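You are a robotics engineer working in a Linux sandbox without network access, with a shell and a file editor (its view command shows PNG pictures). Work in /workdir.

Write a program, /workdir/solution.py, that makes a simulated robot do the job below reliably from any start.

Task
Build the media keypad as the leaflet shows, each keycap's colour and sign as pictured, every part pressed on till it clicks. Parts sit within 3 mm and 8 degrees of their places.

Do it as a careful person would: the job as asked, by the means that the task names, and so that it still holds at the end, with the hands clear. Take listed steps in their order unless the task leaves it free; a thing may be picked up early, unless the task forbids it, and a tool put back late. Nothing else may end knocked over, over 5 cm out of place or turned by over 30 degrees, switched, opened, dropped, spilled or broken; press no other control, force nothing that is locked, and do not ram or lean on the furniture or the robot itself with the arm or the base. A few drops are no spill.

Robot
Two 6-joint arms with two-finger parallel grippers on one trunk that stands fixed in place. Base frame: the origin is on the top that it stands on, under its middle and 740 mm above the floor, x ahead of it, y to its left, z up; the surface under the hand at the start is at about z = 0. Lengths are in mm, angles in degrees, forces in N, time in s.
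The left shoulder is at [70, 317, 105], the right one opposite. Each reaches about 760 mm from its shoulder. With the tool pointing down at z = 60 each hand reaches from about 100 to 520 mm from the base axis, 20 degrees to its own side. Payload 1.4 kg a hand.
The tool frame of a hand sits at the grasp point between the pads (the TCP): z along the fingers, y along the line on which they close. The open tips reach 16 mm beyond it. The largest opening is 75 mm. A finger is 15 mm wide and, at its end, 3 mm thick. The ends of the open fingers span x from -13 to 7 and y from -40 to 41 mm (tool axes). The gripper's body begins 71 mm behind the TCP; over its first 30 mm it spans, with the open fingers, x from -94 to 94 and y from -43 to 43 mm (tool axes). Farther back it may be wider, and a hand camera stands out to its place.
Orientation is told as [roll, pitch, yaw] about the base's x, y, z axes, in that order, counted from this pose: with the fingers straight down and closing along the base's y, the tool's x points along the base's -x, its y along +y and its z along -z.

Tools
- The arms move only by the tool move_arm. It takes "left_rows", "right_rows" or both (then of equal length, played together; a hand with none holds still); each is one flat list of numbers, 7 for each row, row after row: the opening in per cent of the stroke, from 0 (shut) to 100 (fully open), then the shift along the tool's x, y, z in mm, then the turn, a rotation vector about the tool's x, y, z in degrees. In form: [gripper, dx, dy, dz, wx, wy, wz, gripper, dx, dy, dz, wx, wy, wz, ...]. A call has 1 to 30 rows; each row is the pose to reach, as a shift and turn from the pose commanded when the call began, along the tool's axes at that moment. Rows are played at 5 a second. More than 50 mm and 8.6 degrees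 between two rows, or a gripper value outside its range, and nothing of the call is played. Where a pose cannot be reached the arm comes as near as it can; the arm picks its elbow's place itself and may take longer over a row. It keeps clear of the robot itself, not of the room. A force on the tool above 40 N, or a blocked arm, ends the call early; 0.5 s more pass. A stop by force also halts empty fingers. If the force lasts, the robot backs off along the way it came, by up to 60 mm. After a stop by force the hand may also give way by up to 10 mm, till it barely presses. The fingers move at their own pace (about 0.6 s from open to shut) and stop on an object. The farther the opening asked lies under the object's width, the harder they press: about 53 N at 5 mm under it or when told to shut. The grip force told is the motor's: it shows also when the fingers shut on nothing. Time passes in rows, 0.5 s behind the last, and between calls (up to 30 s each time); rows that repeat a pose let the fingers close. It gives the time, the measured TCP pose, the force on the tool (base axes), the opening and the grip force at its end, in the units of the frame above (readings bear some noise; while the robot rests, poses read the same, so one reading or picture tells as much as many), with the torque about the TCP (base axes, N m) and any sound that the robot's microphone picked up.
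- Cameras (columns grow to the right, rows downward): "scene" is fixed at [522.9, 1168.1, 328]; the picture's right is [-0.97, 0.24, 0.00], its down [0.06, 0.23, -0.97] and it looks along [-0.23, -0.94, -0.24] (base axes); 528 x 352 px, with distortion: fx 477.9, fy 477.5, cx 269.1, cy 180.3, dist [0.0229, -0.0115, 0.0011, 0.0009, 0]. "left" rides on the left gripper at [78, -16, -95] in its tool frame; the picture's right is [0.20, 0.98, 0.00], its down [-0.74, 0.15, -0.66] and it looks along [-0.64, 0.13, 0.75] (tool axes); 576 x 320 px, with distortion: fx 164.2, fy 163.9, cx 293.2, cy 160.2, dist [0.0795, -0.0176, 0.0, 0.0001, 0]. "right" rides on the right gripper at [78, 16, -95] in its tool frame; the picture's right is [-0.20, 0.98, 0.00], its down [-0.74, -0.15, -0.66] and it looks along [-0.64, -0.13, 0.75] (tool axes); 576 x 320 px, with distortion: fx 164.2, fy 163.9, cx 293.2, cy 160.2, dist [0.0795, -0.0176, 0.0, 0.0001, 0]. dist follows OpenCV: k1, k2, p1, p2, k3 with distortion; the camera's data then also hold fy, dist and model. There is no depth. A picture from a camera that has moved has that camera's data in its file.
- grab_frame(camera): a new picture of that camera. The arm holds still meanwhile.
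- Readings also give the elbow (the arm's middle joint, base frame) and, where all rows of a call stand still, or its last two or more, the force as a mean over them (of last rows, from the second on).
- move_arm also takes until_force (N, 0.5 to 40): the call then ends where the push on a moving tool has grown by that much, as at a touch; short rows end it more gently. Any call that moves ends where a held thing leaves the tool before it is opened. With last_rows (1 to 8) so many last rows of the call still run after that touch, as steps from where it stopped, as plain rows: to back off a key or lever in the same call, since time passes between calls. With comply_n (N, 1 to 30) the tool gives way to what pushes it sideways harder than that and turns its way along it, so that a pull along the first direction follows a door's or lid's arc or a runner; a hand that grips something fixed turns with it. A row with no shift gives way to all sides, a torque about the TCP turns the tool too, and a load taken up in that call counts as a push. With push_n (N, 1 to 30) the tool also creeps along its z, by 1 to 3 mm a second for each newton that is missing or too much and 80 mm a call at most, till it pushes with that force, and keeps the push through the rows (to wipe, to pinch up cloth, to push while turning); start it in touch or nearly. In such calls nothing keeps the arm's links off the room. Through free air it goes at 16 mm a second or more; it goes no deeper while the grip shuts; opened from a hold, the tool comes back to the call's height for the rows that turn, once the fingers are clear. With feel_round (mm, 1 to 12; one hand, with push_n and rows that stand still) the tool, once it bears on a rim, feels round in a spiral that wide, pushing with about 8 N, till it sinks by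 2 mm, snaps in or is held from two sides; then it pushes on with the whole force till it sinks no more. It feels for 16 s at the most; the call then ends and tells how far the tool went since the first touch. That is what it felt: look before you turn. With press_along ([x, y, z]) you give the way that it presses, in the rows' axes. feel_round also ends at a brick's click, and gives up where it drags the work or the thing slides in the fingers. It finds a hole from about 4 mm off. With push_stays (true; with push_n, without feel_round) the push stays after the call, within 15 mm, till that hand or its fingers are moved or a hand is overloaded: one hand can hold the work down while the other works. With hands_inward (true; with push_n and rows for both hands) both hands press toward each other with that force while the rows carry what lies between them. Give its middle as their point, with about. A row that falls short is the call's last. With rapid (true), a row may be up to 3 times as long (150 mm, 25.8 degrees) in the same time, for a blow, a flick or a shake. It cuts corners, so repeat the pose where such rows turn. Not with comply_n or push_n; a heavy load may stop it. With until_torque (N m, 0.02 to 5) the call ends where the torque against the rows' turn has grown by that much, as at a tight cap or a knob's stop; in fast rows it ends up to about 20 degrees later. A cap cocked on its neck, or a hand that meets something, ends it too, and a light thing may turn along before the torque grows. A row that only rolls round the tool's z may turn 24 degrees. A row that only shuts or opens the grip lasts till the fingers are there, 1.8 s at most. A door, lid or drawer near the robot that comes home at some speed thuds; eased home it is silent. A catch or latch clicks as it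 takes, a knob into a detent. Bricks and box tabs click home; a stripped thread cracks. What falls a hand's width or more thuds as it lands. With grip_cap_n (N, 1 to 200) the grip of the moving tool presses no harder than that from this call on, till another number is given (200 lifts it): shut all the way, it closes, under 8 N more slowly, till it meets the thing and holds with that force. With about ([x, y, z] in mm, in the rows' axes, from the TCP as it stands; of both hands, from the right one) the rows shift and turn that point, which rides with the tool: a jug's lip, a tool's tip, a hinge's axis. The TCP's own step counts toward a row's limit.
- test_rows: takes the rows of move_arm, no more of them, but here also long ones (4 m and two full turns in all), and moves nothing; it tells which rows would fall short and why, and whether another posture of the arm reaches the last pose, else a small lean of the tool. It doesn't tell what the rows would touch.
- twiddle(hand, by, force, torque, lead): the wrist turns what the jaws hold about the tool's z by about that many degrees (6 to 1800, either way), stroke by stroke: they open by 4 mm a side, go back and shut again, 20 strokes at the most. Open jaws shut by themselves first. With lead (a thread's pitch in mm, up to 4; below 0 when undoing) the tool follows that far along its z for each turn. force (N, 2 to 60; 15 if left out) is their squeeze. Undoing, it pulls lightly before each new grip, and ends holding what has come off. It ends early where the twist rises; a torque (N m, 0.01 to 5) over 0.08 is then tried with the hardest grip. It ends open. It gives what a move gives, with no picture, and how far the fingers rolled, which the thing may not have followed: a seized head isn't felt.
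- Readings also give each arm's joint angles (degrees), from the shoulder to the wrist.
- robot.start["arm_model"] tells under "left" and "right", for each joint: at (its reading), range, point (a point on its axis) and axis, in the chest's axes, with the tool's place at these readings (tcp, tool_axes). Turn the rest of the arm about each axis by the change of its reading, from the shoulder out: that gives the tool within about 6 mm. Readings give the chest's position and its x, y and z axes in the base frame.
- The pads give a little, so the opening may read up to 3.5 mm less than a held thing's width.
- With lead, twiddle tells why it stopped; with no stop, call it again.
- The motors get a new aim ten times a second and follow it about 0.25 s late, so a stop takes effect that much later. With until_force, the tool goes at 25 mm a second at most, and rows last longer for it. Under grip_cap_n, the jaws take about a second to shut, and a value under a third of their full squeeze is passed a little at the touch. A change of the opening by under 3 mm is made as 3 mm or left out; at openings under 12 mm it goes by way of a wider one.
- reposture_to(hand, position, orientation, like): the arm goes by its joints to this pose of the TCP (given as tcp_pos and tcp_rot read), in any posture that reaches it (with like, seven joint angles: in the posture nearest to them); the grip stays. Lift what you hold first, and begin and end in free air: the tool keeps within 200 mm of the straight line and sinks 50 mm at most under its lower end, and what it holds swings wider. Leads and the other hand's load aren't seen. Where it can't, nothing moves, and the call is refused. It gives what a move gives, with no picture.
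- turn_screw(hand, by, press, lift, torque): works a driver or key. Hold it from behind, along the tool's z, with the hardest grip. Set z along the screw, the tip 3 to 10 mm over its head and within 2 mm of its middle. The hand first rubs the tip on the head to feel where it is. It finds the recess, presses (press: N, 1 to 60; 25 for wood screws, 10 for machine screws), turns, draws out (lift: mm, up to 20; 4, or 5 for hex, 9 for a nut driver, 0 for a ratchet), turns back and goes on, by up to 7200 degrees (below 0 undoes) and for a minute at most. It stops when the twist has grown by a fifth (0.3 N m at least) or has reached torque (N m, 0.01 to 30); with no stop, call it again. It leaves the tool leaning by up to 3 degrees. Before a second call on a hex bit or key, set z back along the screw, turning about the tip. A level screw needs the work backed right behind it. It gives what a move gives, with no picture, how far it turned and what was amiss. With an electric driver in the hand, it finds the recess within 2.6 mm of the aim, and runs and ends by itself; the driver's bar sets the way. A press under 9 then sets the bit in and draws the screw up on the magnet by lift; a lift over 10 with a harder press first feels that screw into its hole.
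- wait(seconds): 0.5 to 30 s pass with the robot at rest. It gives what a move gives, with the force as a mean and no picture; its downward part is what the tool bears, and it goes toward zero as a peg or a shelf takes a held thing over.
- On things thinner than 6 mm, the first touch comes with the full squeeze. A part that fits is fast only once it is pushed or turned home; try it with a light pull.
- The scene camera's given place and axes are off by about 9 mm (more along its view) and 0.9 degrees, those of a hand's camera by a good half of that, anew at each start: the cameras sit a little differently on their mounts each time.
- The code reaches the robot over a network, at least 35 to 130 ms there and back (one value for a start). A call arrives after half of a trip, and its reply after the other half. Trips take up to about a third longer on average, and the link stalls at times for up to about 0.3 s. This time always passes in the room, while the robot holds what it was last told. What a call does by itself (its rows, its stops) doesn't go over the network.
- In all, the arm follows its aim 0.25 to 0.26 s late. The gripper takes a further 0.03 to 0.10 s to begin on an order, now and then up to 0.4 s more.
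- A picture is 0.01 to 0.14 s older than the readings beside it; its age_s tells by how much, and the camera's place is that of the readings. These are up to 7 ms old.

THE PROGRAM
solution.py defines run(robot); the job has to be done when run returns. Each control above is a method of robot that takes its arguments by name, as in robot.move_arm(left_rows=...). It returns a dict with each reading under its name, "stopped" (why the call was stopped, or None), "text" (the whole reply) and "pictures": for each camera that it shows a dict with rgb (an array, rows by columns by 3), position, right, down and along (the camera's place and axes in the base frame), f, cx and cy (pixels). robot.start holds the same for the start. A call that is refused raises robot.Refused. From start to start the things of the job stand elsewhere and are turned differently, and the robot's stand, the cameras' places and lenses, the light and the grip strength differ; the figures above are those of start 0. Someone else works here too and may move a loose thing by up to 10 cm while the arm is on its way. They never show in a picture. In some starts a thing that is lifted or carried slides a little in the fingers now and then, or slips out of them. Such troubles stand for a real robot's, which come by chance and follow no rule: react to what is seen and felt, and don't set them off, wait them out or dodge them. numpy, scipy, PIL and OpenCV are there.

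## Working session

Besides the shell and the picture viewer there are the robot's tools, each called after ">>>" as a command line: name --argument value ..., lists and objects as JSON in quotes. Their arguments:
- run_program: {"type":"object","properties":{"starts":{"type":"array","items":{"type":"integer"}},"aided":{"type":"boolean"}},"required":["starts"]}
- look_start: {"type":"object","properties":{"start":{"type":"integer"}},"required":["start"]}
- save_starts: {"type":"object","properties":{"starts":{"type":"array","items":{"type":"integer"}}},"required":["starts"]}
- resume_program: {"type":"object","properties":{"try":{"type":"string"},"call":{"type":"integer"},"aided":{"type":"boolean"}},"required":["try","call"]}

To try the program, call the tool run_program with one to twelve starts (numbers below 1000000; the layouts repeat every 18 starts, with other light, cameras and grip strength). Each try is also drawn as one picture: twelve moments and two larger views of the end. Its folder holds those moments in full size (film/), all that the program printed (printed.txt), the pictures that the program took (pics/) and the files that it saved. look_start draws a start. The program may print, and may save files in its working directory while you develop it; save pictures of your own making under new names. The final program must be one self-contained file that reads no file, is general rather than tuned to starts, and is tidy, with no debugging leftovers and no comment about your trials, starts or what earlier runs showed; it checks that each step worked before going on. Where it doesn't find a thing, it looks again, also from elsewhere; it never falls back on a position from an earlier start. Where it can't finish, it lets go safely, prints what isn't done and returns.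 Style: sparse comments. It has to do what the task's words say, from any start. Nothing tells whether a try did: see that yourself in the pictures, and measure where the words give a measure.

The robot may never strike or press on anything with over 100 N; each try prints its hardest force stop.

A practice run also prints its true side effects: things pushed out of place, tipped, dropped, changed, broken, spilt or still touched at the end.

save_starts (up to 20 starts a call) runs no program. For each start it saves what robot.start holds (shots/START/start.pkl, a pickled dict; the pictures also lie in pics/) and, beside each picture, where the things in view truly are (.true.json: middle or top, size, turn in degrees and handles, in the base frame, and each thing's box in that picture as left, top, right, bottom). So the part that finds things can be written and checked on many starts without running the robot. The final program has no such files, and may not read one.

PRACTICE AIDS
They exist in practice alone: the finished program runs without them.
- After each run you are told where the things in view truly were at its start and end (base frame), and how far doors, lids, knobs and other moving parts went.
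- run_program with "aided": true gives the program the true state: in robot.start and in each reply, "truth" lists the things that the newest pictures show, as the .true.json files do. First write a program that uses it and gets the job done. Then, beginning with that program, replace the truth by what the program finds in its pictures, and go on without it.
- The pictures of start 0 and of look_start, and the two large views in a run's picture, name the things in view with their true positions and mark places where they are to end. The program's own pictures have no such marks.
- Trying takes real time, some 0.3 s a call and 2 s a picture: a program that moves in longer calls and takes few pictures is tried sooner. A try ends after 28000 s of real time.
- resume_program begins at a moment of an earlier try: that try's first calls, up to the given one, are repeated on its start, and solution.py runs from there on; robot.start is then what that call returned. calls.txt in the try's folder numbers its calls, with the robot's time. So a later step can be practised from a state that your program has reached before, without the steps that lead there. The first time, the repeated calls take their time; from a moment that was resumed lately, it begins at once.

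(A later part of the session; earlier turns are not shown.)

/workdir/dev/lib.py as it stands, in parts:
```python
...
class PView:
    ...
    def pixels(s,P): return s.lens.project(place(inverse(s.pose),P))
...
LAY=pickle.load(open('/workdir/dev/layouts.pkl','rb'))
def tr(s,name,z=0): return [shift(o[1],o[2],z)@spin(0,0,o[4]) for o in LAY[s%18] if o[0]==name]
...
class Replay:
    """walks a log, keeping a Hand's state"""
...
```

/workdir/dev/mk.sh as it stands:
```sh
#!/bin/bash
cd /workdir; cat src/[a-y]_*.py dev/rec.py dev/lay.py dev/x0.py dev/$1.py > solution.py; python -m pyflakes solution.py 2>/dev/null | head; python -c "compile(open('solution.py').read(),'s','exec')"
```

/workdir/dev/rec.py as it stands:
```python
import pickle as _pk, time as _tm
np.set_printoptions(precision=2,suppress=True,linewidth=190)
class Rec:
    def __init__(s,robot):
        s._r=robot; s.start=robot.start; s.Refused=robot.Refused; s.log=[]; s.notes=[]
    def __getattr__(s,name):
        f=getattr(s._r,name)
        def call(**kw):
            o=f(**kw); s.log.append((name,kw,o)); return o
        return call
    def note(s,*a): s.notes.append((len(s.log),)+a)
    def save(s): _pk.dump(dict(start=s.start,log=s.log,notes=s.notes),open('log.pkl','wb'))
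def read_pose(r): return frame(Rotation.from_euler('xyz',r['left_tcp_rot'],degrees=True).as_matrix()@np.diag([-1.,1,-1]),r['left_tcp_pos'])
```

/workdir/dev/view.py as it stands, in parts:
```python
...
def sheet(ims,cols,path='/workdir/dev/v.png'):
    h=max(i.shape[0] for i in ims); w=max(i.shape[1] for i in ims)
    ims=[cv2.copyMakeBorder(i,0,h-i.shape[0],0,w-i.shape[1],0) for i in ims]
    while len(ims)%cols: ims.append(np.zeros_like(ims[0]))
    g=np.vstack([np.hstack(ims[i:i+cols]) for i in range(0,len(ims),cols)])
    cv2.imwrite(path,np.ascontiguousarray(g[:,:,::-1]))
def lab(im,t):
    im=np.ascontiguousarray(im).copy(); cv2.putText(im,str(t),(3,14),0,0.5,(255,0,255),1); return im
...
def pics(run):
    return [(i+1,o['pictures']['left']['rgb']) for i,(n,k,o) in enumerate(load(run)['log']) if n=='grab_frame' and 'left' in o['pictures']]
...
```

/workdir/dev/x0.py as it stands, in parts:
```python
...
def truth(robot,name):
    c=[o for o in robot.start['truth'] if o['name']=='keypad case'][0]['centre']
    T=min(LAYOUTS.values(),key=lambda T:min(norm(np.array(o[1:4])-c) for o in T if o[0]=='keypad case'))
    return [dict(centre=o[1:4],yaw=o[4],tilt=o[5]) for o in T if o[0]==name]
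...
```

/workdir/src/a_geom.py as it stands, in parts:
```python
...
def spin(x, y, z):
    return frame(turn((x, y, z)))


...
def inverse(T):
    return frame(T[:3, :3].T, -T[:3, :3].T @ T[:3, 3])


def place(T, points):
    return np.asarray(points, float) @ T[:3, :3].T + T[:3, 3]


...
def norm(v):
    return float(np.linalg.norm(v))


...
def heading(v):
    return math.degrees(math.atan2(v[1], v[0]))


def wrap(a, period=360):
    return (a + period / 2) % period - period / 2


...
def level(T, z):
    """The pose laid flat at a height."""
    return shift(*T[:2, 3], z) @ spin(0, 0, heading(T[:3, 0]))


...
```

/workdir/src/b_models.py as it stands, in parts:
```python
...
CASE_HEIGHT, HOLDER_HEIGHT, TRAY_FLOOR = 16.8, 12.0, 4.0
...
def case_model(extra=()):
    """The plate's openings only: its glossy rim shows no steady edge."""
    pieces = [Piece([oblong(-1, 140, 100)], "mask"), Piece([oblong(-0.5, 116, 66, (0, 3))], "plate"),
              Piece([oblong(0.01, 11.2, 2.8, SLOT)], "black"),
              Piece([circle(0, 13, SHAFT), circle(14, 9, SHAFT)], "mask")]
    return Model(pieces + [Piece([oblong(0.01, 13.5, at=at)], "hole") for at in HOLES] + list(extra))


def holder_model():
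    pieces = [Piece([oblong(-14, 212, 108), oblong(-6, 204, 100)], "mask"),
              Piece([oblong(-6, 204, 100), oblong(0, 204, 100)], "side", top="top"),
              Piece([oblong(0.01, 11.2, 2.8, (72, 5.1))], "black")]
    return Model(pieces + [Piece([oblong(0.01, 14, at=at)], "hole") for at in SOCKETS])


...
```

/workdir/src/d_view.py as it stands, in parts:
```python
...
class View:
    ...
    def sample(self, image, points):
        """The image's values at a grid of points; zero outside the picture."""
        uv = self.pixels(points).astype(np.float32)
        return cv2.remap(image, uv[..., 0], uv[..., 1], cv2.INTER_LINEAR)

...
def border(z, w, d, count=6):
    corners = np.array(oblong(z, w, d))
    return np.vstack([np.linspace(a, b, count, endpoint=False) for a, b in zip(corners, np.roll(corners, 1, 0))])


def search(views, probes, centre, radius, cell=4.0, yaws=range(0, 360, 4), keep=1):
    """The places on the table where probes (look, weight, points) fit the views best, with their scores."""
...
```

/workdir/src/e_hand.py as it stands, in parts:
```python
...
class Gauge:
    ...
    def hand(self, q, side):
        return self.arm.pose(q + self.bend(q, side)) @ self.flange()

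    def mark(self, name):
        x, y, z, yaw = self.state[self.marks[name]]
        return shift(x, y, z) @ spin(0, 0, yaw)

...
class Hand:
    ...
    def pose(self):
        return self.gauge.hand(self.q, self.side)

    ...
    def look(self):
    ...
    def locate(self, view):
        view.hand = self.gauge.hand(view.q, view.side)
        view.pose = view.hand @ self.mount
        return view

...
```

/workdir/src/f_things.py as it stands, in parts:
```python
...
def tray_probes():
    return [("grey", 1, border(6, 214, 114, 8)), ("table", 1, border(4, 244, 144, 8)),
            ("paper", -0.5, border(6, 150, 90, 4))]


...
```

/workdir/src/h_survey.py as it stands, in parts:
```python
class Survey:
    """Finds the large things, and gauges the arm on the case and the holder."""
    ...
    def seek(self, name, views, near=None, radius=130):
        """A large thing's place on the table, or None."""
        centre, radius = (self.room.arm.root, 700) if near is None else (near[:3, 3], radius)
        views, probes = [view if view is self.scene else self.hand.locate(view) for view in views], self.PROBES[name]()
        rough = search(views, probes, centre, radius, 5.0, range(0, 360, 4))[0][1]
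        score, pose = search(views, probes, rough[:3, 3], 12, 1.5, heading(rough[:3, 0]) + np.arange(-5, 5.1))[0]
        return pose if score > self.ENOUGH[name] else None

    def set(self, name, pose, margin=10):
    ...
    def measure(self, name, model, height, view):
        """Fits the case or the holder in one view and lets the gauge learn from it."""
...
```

```bash
cd /workdir; cat runs/016_start*/printed.txt | cut -c1-200
```

```text
2 case [0. 0. 0. 0. 0. 0.] mis 9.5 surprise 0.7 pos [329.84 248.75  88.49]
4 case [-1.3   1.22 -2.82  1.06 -0.07 -0.13] mis 7.3 surprise 2.9 pos [329.3  313.75  80.14]
6 case [-0.19 -1.06  0.07 -0.99  0.1  -0.22] mis 15.1 surprise 2.6 pos [307.75 236.37  78.4 ]
8 case [-2.33  0.29  1.48  0.12  0.67 -0.02] mis 12.0 surprise 2.9 pos [354.41 272.81  56.39]
11 holder [0. 0. 0. 0. 0. 0.] mis 8.0 surprise 6.2 pos [503.75 469.11  88.92]
13 holder [-0.82  0.61  1.82  0.62  0.12  0.21] mis 8.1 surprise 3.2 pos [515.51 436.19  73.36]
15 holder [ 0.64  0.71 -0.02  0.23 -0.53  0.12] mis 7.9 surprise 2.3 pos [487.44 493.96  75.47]
time 31.261622190475464
holder [ 4.74 -2.93 -0.04]
tray [5.16 0.99 2.02]
leaflet [ 4.9   0.37 -0.98]
mount [ 9.49  2.49 -0.57]
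2 case [0. 0. 0. 0. 0. 0.] mis 11.0 surprise 1.0 pos [371.63 354.8   89.17]
4 case [ 0.48 -0.17  0.64  0.11  0.58  0.21] mis 15.3 surprise 1.7 pos [360.61 399.12  76.91]
6 case [ 1.01 -0.93  0.88  0.46 -0.08  0.01] mis 9.8 surprise 1.3 pos [357.54 321.61  77.05]
8 case [-2.76 -0.43  0.46 -0.64  0.47 -0.01] mis 14.1 surprise 2.9 pos [398.46 365.39  61.62]
10 holder [0. 0. 0. 0. 0. 0.] mis 11.3 surprise 2.1 pos [529.25 553.54  90.99]
12 holder [1.57 0.1  1.06 0.35 0.65 0.2 ] mis 10.3 surprise 3.7 pos [555.49 529.42  79.14]
14 holder [ 0.1   1.74  0.9   0.34 -0.6  -0.17] mis 9.7 surprise 3.0 pos [513.58 577.15  65.99]
time 34.42263221740723
tray [-5.04 -2.27 -0.58]
mount [ 6.56 -1.31  6.94]
```

```bash
cd /workdir && cat >> dev/x0.py <<'E'
_out=open('out.txt','w')
def print(*a,**k):
    _out.write(' '.join(str(x) for x in a)+'\n'); _out.flush()
E
dev/mk.sh e8
```

```text
(no output)
```

>>> run_program --starts '[19,40,60,25,44,28,52,35]' --aided true

```text
start 19: the program ran to its end; ended at 51 s after 22 calls; force stops 0; side effects: none; picture: runs/017_start19/film.png
truly, at the start (base frame, mm): keypad case middle [388.0, 297.0, 14.0], turned 105.0 degrees; key switch middle [597.0, 411.0, 8.0], turned 98.0 degrees; key switch middle [552.0, 433.0, 8.0], turned -30.0 degrees; key switch middle [582.0, 460.0, 8.0], turned 105.0 degrees; key switch middle [558.0, 572.0, 14.0], turned -144.0 degrees; key switch middle [501.0, 374.0, 8.0], turned -177.0 degrees; key switch middle [480.0, 515.0, 14.0], turned -144.0 degrees; blue keycap middle [192.0, 200.0, 9.0], turned -119.0 degrees; green keycap middle [257.0, 219.0, 9.0], turned -119.0 degrees; purple keycap middle [169.0, 158.0, 9.0], turned -119.0 degrees; yellow keycap middle [211.0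, 135.0, 9.0], turned -119.0 degrees; red keycap middle [215.0, 242.0, 9.0], turned -119.0 degrees; white keycap middle [234.0, 177.0, 9.0], turned -119.0 degrees; display module middle [406.0, 448.0, 10.0], turned 93.0 degrees; copper knob middle [166.0, 102.0, 12.0], turned -119.0 degrees; switch holder middle [512.0, 509.0, 6.0], turned -144.0 degrees
truly, at the end (base frame, mm): keypad case middle [388.0, 297.0, 14.0], turned 105.0 degrees; key switch middle [597.0, 411.0, 8.0], turned 98.0 degrees; key switch middle [552.0, 433.0, 8.0], turned -30.0 degrees; key switch middle [582.0, 460.0, 8.0], turned 105.0 degrees; key switch middle [558.0, 572.0, 14.0], turned -144.0 degrees; key switch middle [501.0, 374.0, 8.0], turned -177.0 degrees; key switch middle [480.0, 515.0, 14.0], turned -144.0 degrees; blue keycap middle [192.0, 200.0, 9.0], turned -119.0 degrees; green keycap middle [257.0, 219.0, 9.0], turned -119.0 degrees; purple keycap middle [169.0, 158.0, 9.0], turned -119.0 degrees; yellow keycap middle [211.0, 135.0, 9.0], turned -119.0 degrees; red keycap middle [215.0, 242.0, 9.0], turned -119.0 degrees; white keycap middle [234.0, 177.0, 9.0], turned -119.0 degrees; display module middle [406.0, 448.0, 10.0], turned 93.0 degrees; copper knob middle [166.0, 102.0, 12.0], turned -119.0 degrees; switch holder middle [512.0, 509.0, 6.0], turned -144.0 degrees

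start 40: the program ran to its end; ended at 45 s after 20 calls; force stops 0; side effects: none; picture: runs/017_start40/film.png
truly, at the start (base frame, mm): keypad case middle [433.0, 318.0, 14.0], turned -57.0 degrees; key switch middle [658.0, 478.0, 8.0], turned -139.0 degrees; key switch middle [640.0, 510.0, 8.0], turned -58.0 degrees; key switch middle [609.0, 444.0, 8.0], turned -111.0 degrees; key switch middle [564.0, 588.0, 14.0], turned -134.0 degrees; key switch middle [482.0, 390.0, 8.0], turned 12.0 degrees; key switch middle [548.0, 425.0, 8.0], turned -75.0 degrees; blue keycap middle [211.0, 234.0, 9.0], turned -129.0 degrees; green keycap middle [278.0, 241.0, 9.0], turned -129.0 degrees; purple keycap middle [181.0, 197.0, 9.0], turned -129.0 degrees; yellow keycap middle [218.0, 166.0, 9.0], turned -129.0 degrees; red keycap middle [241.0, 271.0, 9.0], turned -129.0 degrees; white keycap middle [248.0, 203.0, 9.0], turned -129.0 degrees; display module middle [429.0, 501.0, 10.0], turned -72.0 degrees; copper knob middle [167.0, 143.0, 12.0], turned -129.0 degrees; keycap tray middle [214.0, 200.0, 5.0], turned -129.0 degrees
truly, at the end (base frame, mm): keypad case middle [433.0, 318.0, 14.0], turned -57.0 degrees; key switch middle [658.0, 478.0, 8.0], turned -139.0 degrees; key switch middle [609.0, 444.0, 8.0], turned -111.0 degrees; key switch middle [564.0, 588.0, 14.0], turned -134.0 degrees; key switch middle [482.0, 390.0, 8.0], turned 12.0 degrees; key switch middle [548.0, 425.0, 8.0], turned -75.0 degrees; blue keycap middle [211.0, 234.0, 9.0], turned -129.0 degrees; purple keycap middle [181.0, 197.0, 9.0], turned -129.0 degrees; yellow keycap middle [218.0, 166.0, 9.0], turned -129.0 degrees; white keycap middle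 [248.0, 203.0, 9.0], turned -129.0 degrees; display module middle [429.0, 501.0, 10.0], turned -72.0 degrees; copper knob middle [167.0, 143.0, 12.0], turned -129.0 degrees; switch holder middle [530.0, 519.0, 6.0], turned -134.0 degrees; yellow polishing cloth middle [801.0, 415.0, 18.0], its own corners [[839.0, 348.0, 1.0], [909.0, 397.0, 7.0], [726.0, 459.0, 1.0], [706.0, 333.0, 1.0]], 29% lying open; keypad leaflet middle [552.0, 135.0, 133.0], turned -137.0 degrees; keycap tray middle [214.0, 200.0, 5.0], turned -129.0 degrees

start 60: the program ran to its end; ended at 51 s after 23 calls; force stops 0; side effects: none; picture: runs/017_start60/film.png
truly, at the start (base frame, mm): keypad case middle [329.0, 291.0, 14.0], turned 2.0 degrees; key switch middle [567.0, 394.0, 8.0], turned 135.0 degrees; key switch middle [612.0, 485.0, 8.0], turned -89.0 degrees; key switch middle [557.0, 431.0, 8.0], turned -12.0 degrees; key switch middle [394.0, 401.0, 8.0], turned -92.0 degrees; key switch middle [445.0, 515.0, 8.0], turned -132.0 degrees; key switch middle [462.0, 468.0, 14.0], turned -135.0 degrees; blue keycap middle [153.0, 188.0, 9.0], turned -145.0 degrees; green keycap middle [220.0, 176.0, 9.0], turned -145.0 degrees; purple keycap middle [114.0, 160.0, 9.0], turned -145.0 degrees; yellow keycap middle [141.0, 121.0, 9.0], turned -145.0 degrees; red keycap middle [192.0, 216.0, 9.0], turned -145.0 degrees; white keycap middle [181.0, 149.0, 9.0], turned -145.0 degrees; display module middle [510.0, 589.0, 10.0], turned 55.0 degrees; copper knob middle [87.0, 112.0, 12.0], turned -145.0 degrees; keypad leaflet middle [458.0, 34.0, 133.0], turned -142.0 degrees
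truly, at the end (base frame, mm): keypad case middle [329.0, 291.0, 14.0], turned 2.0 degrees; key switch middle [567.0, 394.0, 8.0], turned 135.0 degrees; key switch middle [612.0, 485.0, 8.0], turned -89.0 degrees; key switch middle [557.0, 431.0, 8.0], turned -12.0 degrees; key switch middle [445.0, 515.0, 8.0], turned -132.0 degrees; key switch middle [462.0, 468.0, 14.0], turned -135.0 degrees; blue keycap middle [153.0, 188.0, 9.0], turned -145.0 degrees; purple keycap middle [114.0, 160.0, 9.0], turned -145.0 degrees; yellow keycap middle [141.0, 121.0, 9.0], turned -145.0 degrees; red keycap middle [192.0, 216.0, 9.0], turned -145.0 degrees; display module middle [510.0, 589.0, 10.0], turned 55.0 degrees; copper knob middle [87.0, 112.0, 12.0], turned -145.0 degrees; switch holder middle [495.0, 467.0, 6.0], turned -135.0 degrees; keypad leaflet middle [459.0, 34.0, 133.0], turned -142.0 degrees; yellow polishing cloth middle [766.0, 380.0, 18.0], its own corners [[804.0, 313.0, 1.0], [874.0, 362.0, 7.0], [690.0, 423.0, 1.0], [671.0, 297.0, 1.0]], 29% lying open; keycap tray middle [147.0, 154.0, 5.0], turned -145.0 degrees

start 25: the program ran to its end; ended at 51 s after 23 calls; force stops 0; side effects: none; picture: runs/017_start25/film.png
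truly, at the start (base frame, mm): keypad case middle [315.0, 311.0, 14.0], turned 165.0 degrees; key switch middle [569.0, 380.0, 8.0], turned 13.0 degrees; key switch middle [524.0, 406.0, 8.0], turned -82.0 degrees; key switch middle [589.0, 439.0, 8.0], turned 79.0 degrees; key switch middle [530.0, 536.0, 14.0], turned -135.0 degrees; key switch middle [558.0, 572.0, 8.0], turned 30.0 degrees; key switch middle [516.0, 594.0, 8.0], turned 93.0 degrees; blue keycap middle [175.0, 174.0, 9.0], turned -147.0 degrees; green keycap middle [241.0, 159.0, 9.0], turned -147.0 degrees; purple keycap middle [135.0, 147.0, 9.0], turned -147.0 degrees; yellow keycap middle [161.0, 107.0, 9.0], turned -147.0 degrees; red keycap middle [215.0, 200.0, 9.0], turned -147.0 degrees; white keycap middle [201.0, 133.0, 9.0], turned -147.0 degrees; display module middle [381.0, 437.0, 10.0], turned 178.0 degrees; copper knob middle [106.0, 100.0, 12.0], turned -147.0 degrees; switch holder middle [495.0, 467.0, 6.0], turned -135.0 degrees
truly, at the end (base frame, mm): keypad case middle [315.0, 311.0, 14.0], turned 165.0 degrees; key switch middle [569.0, 380.0, 8.0], turned 13.0 degrees; key switch middle [524.0, 406.0, 8.0], turned -82.0 degrees; key switch middle [589.0, 439.0, 8.0], turned 79.0 degrees; key switch middle [530.0, 536.0, 14.0], turned -135.0 degrees; key switch middle [558.0, 572.0, 8.0], turned 30.0 degrees; key switch middle [516.0, 594.0, 8.0], turned 93.0 degrees; blue keycap middle [175.0, 174.0, 9.0], turned -147.0 degrees; purple keycap middle [135.0, 147.0, 9.0], turned -147.0 degrees; yellow keycap middle [161.0, 107.0, 9.0], turned -147.0 degrees; red keycap middle [215.0, 200.0, 9.0], turned -147.0 degrees; white keycap middle [201.0, 133.0, 9.0],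 turned -147.0 degrees; display module middle [381.0, 437.0, 10.0], turned 178.0 degrees; copper knob middle [106.0, 100.0, 12.0], turned -147.0 degrees; switch holder middle [495.0, 467.0, 6.0], turned -135.0 degrees; keypad leaflet middle [469.0, 94.0, 133.0], turned -149.0 degrees

start 44: the program ran to its end; ended at 48 s after 22 calls; force stops 0; side effects: none; picture: runs/017_start44/film.png
truly, at the start (base frame, mm): keypad case middle [388.0, 270.0, 14.0], turned 147.0 degrees; key switch middle [595.0, 526.0, 8.0], turned -141.0 degrees; key switch middle [613.0, 434.0, 8.0], turned 72.0 degrees; key switch middle [522.0, 399.0, 8.0], turned -20.0 degrees; key switch middle [549.0, 568.0, 9.0], turned -45.0 degrees; key switch middle [496.0, 502.0, 14.0], turned -135.0 degrees; key switch middle [470.0, 537.0, 8.0], turned -70.0 degrees; blue keycap middle [168.0, 172.0, 9.0], turned -138.0 degrees; green keycap middle [236.0, 168.0, 9.0], turned -138.0 degrees; purple keycap middle [132.0, 140.0, 9.0], turned -138.0 degrees; yellow keycap middle [164.0, 104.0, 9.0], turned -138.0 degrees; red keycap middle [204.0, 204.0, 9.0], turned -138.0 degrees; white keycap middle [200.0, 136.0, 9.0], turned -138.0 degrees; display module middle [487.0, 359.0, 6.0], turned 72.0 degrees; copper knob middle [111.0, 89.0, 12.0], turned -138.0 degrees; keypad leaflet middle [484.0, 58.0, 133.0], turned -140.0 degrees
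truly, at the end (base frame, mm): keypad case middle [388.0, 270.0, 14.0], turned 147.0 degrees; key switch middle [595.0, 526.0, 8.0], turned -141.0 degrees; key switch middle [613.0, 434.0, 8.0], turned 72.0 degrees; key switch middle [522.0, 399.0, 8.0], turned -20.0 degrees; key switch middle [549.0, 568.0, 9.0], turned -45.0 degrees; key switch middle [496.0, 502.0, 14.0], turned -135.0 degrees; key switch middle [470.0, 537.0, 8.0], turned -70.0 degrees; blue keycap middle [168.0, 172.0, 9.0], turned -138.0 degrees; green keycap middle [236.0, 168.0, 9.0], turned -138.0 degrees; purple keycap middle [132.0, 140.0, 9.0], turned -138.0 degrees; yellow keycap middle [164.0, 104.0, 9.0], turned -138.0 degrees; red keycap middle [204.0, 204.0, 9.0], turned -138.0 degrees; white keycap middle [200.0, 136.0, 9.0], turned -138.0 degrees; display module middle [487.0, 359.0, 6.0], turned 72.0 degrees; copper knob middle [111.0, 89.0, 12.0], turned -138.0 degrees; switch holder middle [495.0, 467.0, 6.0], turned -135.0 degrees

start 28: the program ran to its end; ended at 51 s after 26 calls; force stops 0; side effects: none; picture: runs/017_start28/film.png
truly, at the start (base frame, mm): keypad case middle [310.0, 305.0, 14.0], turned 58.0 degrees; key switch middle [523.0, 409.0, 9.0], turned 115.0 degrees; key switch middle [576.0, 416.0, 8.0], turned -81.0 degrees; key switch middle [496.0, 434.0, 14.0], turned -135.0 degrees; key switch middle [530.0, 536.0, 14.0], turned -135.0 degrees; key switch middle [383.0, 450.0, 8.0], turned -150.0 degrees; key switch middle [430.0, 362.0, 8.0], turned -105.0 degrees; blue keycap middle [177.0, 176.0, 9.0], turned -130.0 degrees; green keycap middle [245.0, 181.0, 9.0], turned -130.0 degrees; purple keycap middle [146.0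, 139.0, 9.0], turned -130.0 degrees; yellow keycap middle [182.0, 108.0, 9.0], turned -130.0 degrees; red keycap middle [208.0, 213.0, 9.0], turned -130.0 degrees; white keycap middle [214.0, 145.0, 9.0], turned -130.0 degrees; display module middle [579.0, 544.0, 9.0], turned 72.0 degrees; copper knob middle [132.0, 86.0, 12.0], turned -130.0 degrees; keypad leaflet middle [462.0, 0.0, 133.0], turned -137.0 degrees
truly, at the end (base frame, mm): keypad case middle [310.0, 305.0, 14.0], turned 58.0 degrees; key switch middle [523.0, 409.0, 9.0], turned 115.0 degrees; key switch middle [496.0, 434.0, 14.0], turned -135.0 degrees; key switch middle [530.0, 536.0, 14.0], turned -135.0 degrees; key switch middle [383.0, 450.0, 8.0], turned -150.0 degrees; key switch middle [430.0, 362.0, 8.0], turned -105.0 degrees; blue keycap middle [177.0, 176.0, 9.0], turned -130.0 degrees; green keycap middle [245.0, 181.0, 9.0], turned -130.0 degrees; purple keycap middle [146.0, 139.0, 9.0], turned -130.0 degrees; yellow keycap middle [182.0, 108.0, 9.0], turned -130.0 degrees; red keycap middle [208.0, 213.0, 9.0], turned -130.0 degrees; white keycap middle [214.0, 145.0, 9.0], turned -130.0 degrees; display module middle [579.0, 544.0, 9.0], turned 72.0 degrees; copper knob middle [132.0, 86.0, 12.0], turned -130.0 degrees; switch holder middle [495.0, 467.0, 6.0], turned -135.0 degrees; yellow polishing cloth middle [766.0, 380.0, 18.0], its own corners [[804.0, 313.0, 1.0], [874.0, 362.0, 7.0], [690.0, 423.0, 1.0], [671.0, 297.0, 1.0]], 29% lying open

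start 52: the program ran to its end; ended at 50 s after 30 calls; force stops 0; side effects: none; picture: runs/017_start52/film.png
truly, at the start (base frame, mm): keypad case middle [304.0, 298.0, 14.0], turned 39.0 degrees; key switch middle [595.0, 423.0, 8.0], turned -90.0 degrees; key switch middle [589.0, 593.0, 8.0], turned -112.0 degrees; key switch middle [559.0, 385.0, 8.0], turned 58.0 degrees; key switch middle [389.0, 412.0, 8.0], turned -88.0 degrees; key switch middle [417.0, 382.0, 8.0], turned 146.0 degrees; key switch middle [481.0, 356.0, 8.0], turned -151.0 degrees; blue keycap middle [149.0, 196.0, 9.0], turned -131.0 degrees; green keycap middle [217.0, 201.0, 9.0], turned -131.0 degrees; purple keycap middle [117.0, 160.0, 9.0], turned -131.0 degrees; yellow keycap middle [153.0, 129.0, 9.0], turned -131.0 degrees; red keycap middle [181.0, 232.0, 9.0], turned -131.0 degrees; white keycap middle [185.0, 165.0, 9.0], turned -131.0 degrees; display module middle [444.0, 416.0, 14.0], turned -135.0 degrees; copper knob middle [102.0, 107.0, 12.0], turned -131.0 degrees; switch holder middle [495.0, 467.0, 6.0], turned -135.0 degrees
truly, at the end (base frame, mm): keypad case middle [304.0, 298.0, 14.0], turned 39.0 degrees; key switch middle [595.0, 423.0, 8.0], turned -90.0 degrees; key switch middle [589.0, 593.0, 8.0], turned -112.0 degrees; key switch middle [559.0, 385.0, 8.0], turned 58.0 degrees; key switch middle [389.0, 412.0, 8.0], turned -88.0 degrees; key switch middle [417.0, 382.0, 8.0], turned 146.0 degrees; key switch middle [481.0, 356.0, 8.0], turned -151.0 degrees; blue keycap middle [149.0, 196.0, 9.0], turned -131.0 degrees; green keycap middle [217.0, 201.0, 9.0], turned -131.0 degrees; purple keycap middle [117.0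, 160.0, 9.0], turned -131.0 degrees; yellow keycap middle [153.0, 129.0, 9.0], turned -131.0 degrees; red keycap middle [181.0, 232.0, 9.0], turned -131.0 degrees; white keycap middle [185.0, 165.0, 9.0], turned -131.0 degrees; display module middle [444.0, 416.0, 14.0], turned -135.0 degrees; copper knob middle [102.0, 107.0, 12.0], turned -131.0 degrees; switch holder middle [495.0, 467.0, 6.0], turned -135.0 degrees

start 35: the program ran to its end; ended at 49 s after 22 calls; force stops 0; side effects: none; picture: runs/017_start35/film.png
truly, at the start (base frame, mm): keypad case middle [367.0, 319.0, 14.0], turned -87.0 degrees; key switch middle [621.0, 452.0, 8.0], turned -111.0 degrees; key switch middle [673.0, 498.0, 8.0], turned 43.0 degrees; key switch middle [617.0, 497.0, 8.0], turned -39.0 degrees; key switch middle [544.0, 611.0, 8.0], turned 108.0 degrees; key switch middle [467.0, 531.0, 8.0], turned 169.0 degrees; key switch middle [533.0, 422.0, 9.0], turned 132.0 degrees; blue keycap middle [175.0, 209.0, 9.0], turned -133.0 degrees; green keycap middle [243.0, 211.0, 9.0], turned -133.0 degrees; purple keycap middle [143.0, 174.0, 9.0], turned -133.0 degrees; yellow keycap middle [178.0, 141.0, 9.0], turned -133.0 degrees; red keycap middle [208.0, 244.0, 9.0], turned -133.0 degrees; white keycap middle [211.0, 176.0, 9.0], turned -133.0 degrees; display module middle [449.0, 421.0, 9.0], turned -125.0 degrees; copper knob middle [126.0, 121.0, 12.0], turned -133.0 degrees; keycap tray middle [177.0, 175.0, 5.0], turned -133.0 degrees
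truly, at the end (base frame, mm): keypad case middle [367.0, 319.0, 14.0], turned -87.0 degrees; key switch middle [621.0, 452.0, 8.0], turned -111.0 degrees; key switch middle [673.0, 498.0, 8.0], turned 43.0 degrees; key switch middle [617.0, 497.0, 8.0], turned -39.0 degrees; key switch middle [544.0, 611.0, 8.0], turned 108.0 degrees; key switch middle [467.0, 531.0, 8.0], turned 169.0 degrees; key switch middle [533.0, 422.0, 9.0], turned 132.0 degrees; blue keycap middle [175.0, 209.0, 9.0], turned -133.0 degrees; green keycap middle [243.0, 211.0, 9.0], turned -133.0 degrees; purple keycap middle [143.0, 174.0, 9.0], turned -133.0 degrees; yellow keycap middle [178.0, 141.0, 9.0], turned -133.0 degrees; red keycap middle [208.0, 244.0, 9.0], turned -133.0 degrees; white keycap middle [211.0, 176.0, 9.0], turned -133.0 degrees; display module middle [449.0, 421.0, 9.0], turned -125.0 degrees; copper knob middle [126.0, 121.0, 12.0], turned -133.0 degrees; switch holder middle [530.0, 502.0, 6.0], turned -135.0 degrees
```

```bash
cd /workdir; for d in runs/017_*; do echo $d $(grep -o 'surprise [0-9.]*' $d/out.txt | cut -d' ' -f2) $(grep -v surprise $d/out.txt | tr -s ' '); done
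```

```text
runs/017_start19 2.1 2.0 1.4 3.1 3.3 2.6 3.8 time 39.69244647026062 holder [ 1.59 -1.13 0.65] tray [ 5.28 -5.9 -179.25] mount [ 1.55 -2.8 3.79]
runs/017_start25 1.8 1.7 2.0 2.8 3.4 5.5 4.6 time 40.84276247024536 holder [ 9.49 -1.17 179.74] tray [-4.19 -8.05 -2.32] mount [ 17.02 -4.02 -13.02]
runs/017_start28 1.8 2.0 1.6 3.7 2.9 0.7 3.4 time 46.46729755401611 tray [ 3.03 -5.04 178.26] leaflet [40.69 27.29 0.26] mount [ 2.16 0.86 -0.1 ]
runs/017_start35 0.5 1.7 2.5 2.3 3.8 1.7 2.2 time 39.049718618392944 tray [ -0.86 -1.43 -178.03] mount [8.08 2.03 2. ]
runs/017_start40 2.3 2.0 1.7 1.3 5.9 3.5 time 35.852132081985474 tray [ 5.28 -7.46 179.97] mount [ 1.27 -2.02 1.86]
runs/017_start44 1.2 1.6 2.4 0.8 3.9 2.6 3.0 time 40.125404357910156 tray [-6.27 5.04 -1.2 ] leaflet [-0.79 1.24 -0.2 ] mount [-0.56 0.55 4.09]
runs/017_start52 0.7 2.1 2.2 3.8 3.5 5.8 9.1 Traceback (most recent call last): File "solution.py", line 1057, in run try: work(robot) ~~~~^^^^^^^ File "solution.py", line 1070, in work t=_tm.time(); S.begin(); print('time',_tm.time()-t) ~~~~~~~^^ File "solution.py", line 1001, in begin self.find("tray") ~~~~~~~~~^^^^^^^^ File "solution.py", line 974, in find raise Stuck(f"the {name} is not to be seen") <run_path>.Stuck: the tray is not to be seen
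runs/017_start60 0.6 1.6 2.1 2.4 3.2 3.2 3.5 time 43.48179626464844 tray [ -1.76 -7.87 -178.97] leaflet [7.23 0.34 1.03] mount [-2.45 0.07 4.93]
```

```bash
cd /workdir && python - <<'E'
exec(open('dev/lib.py').read())
ims=[]
for run,ix in (('017_start25',(0,4,7)),('017_start52',(0,4,7)),('017_start28',(0,4,7)),('017_start40',(0,4,7))):
    P=V.pics(run); ims+=[V.lab(cv2.resize(P[i][1][::-1,::-1],(530,294)),f'{run} {P[i][0]}') for i in ix]
V.sheet(ims,3)
E
```

```text
(no output)
```

View /workdir/dev/v.png

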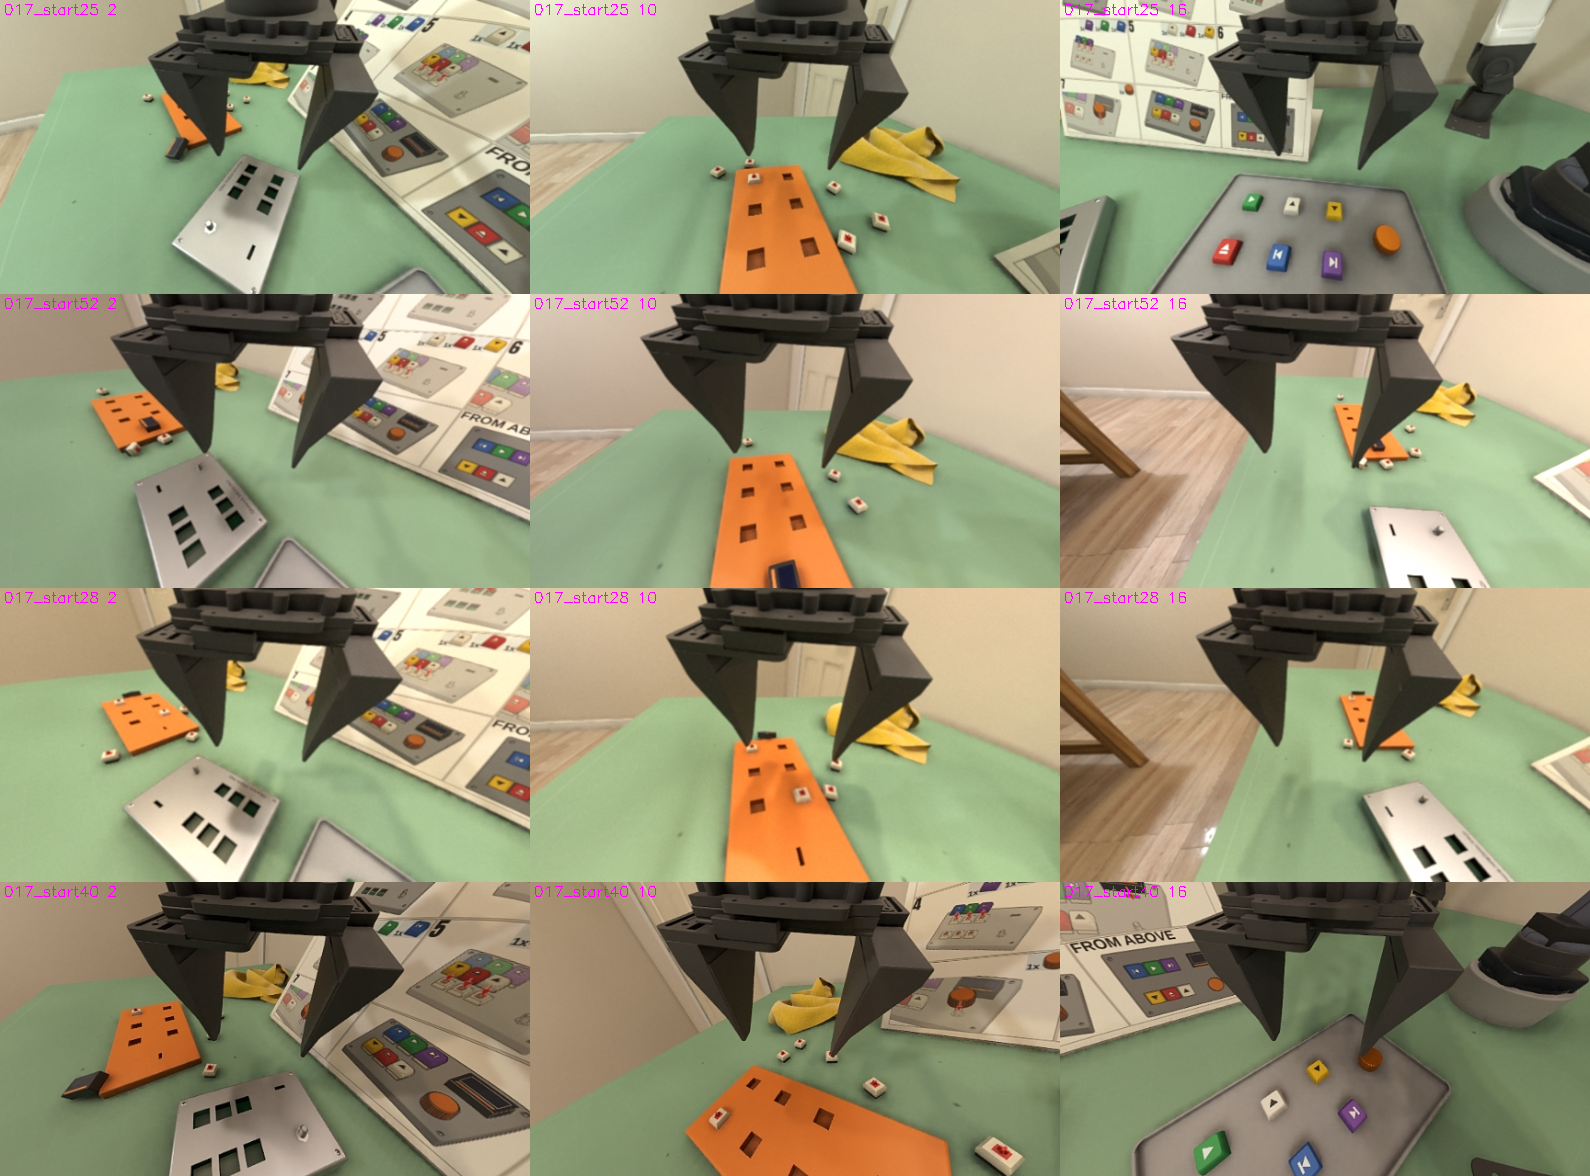

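```bash
cd /workdir && cat >> dev/lib.py <<'E'
import glob
def TL(s):
    return LAY[s%18]
def surveyed(run):
    """Survey with all logged views; gauge learnt from case and holder; M maps truth to gauge frame"""
    R=Replay(run); s=int(run.split('start')[1]); S=Survey(R); R.h=S.hand; S.truth={}; S.calls=[]
    for n in ('case','holder'): S.set(n,S.seek(n,[S.scene]),50)
    for c,tag in R:
        v=S.look(); v.call=c; k=len(S.views)
        for t in R.D['log'][c-1][2].get('truth',[]):
            if k<14: S.truth.setdefault(t['name'],{})[tuple(np.round(np.array(t['centre'])/12))]=t
        if k<=4: S.measure('case',case_model(),CASE_HEIGHT,v)
        elif k<=7:
            if 'holder' not in S.gauge.marks:
                p=S.places['holder']; S.set('holder',p if abs(wrap(heading(p[:3,0])+135))<90 else p@spin(0,0,180))
            S.measure('holder',holder_model(),12,v)
    for v in S.views: S.hand.locate(v)
    S.M=level(S.gauge.mark('case')@inverse(tr(s,'keypad case',CASE_HEIGHT)[0]),0); S.s=s; S.run=run
    S.truth={k:list(v.values()) for k,v in S.truth.items()}
    return S
RUNS=[d.split('/')[-1] for d in sorted(glob.glob('/workdir/runs/01[67]_*'))]
E
python - <<'E'
exec(open('dev/lib.py').read())
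for run in RUNS:
    S=surveyed(run); out=[]
    if 'keycap tray' in S.truth: t=S.truth['keycap tray'][0]; c=place(S.M,t['centre'])
    else: c=place(S.M,np.mean([S.truth[n][0]['centre'] for n in ('white keycap','purple keycap')],0))
    for v in S.views:
        u=v.pixels(c+(0,0,0)); 
        if 60<u[0]<520 and 20<u[1]<200 and norm(v.pose[:3,3]-c)<280:
            sc,p=search([v],tray_probes(),c,20,3,range(0,180,3))[0]
            pts=place(p,border(4,190,100,8))[None]; col=np.median(v.sample(v.rgb,pts)[0][v.sample(v.valid,pts)[0]>.9],0)
            out.append(f'{v.call}: {sc:.2f} {np.round(col)} bal {v.balance}')
    print(run,out)
E
```

```text
016_start2 ['6: 0.57 [141. 130. 118.] bal [1.04 1.02 1.02]', '17: 0.54 [122. 110.  99.] bal [1.08 1.06 1.06]']
016_start9 ['16: 0.72 [145. 131. 120.] bal [1.17 1.14 1.13]', '18: 0.52 [136. 125. 113.] bal [1.19 1.16 1.16]']
017_start19 ['16: 0.69 [143. 127. 120.] bal [1.19 1.2  1.19]', '18: 0.48 [130. 121. 113.] bal [1.2  1.2  1.19]']
017_start25 ['6: 0.48 [135. 126. 115.] bal [0.94 0.89 0.88]', '16: 0.70 [145. 136. 124.] bal [0.97 0.92 0.91]', '18: 0.52 [112. 104.  95.] bal [1.   0.94 0.94]']
017_start28 ['6: 0.54 [141. 134. 122.] bal [0.81 0.82 0.83]', '20: 0.50 [150. 134. 121.] bal [0.83 0.84 0.86]', '22: 0.48 [134. 124. 110.] bal [0.84 0.85 0.86]']
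017_start35 ['16: 0.73 [152. 139. 126.] bal [0.98 0.97 0.98]', '18: 0.51 [128. 117. 107.] bal [0.99 0.98 0.99]']Traceback (most recent call last):
  File "<stdin>", line 3, in <module>
  File "<string>", line 80, in surveyed
  File "<string>", line 38, in set
  File "<string>", line 84, in level
TypeError: 'NoneType' object is not subscriptable
```

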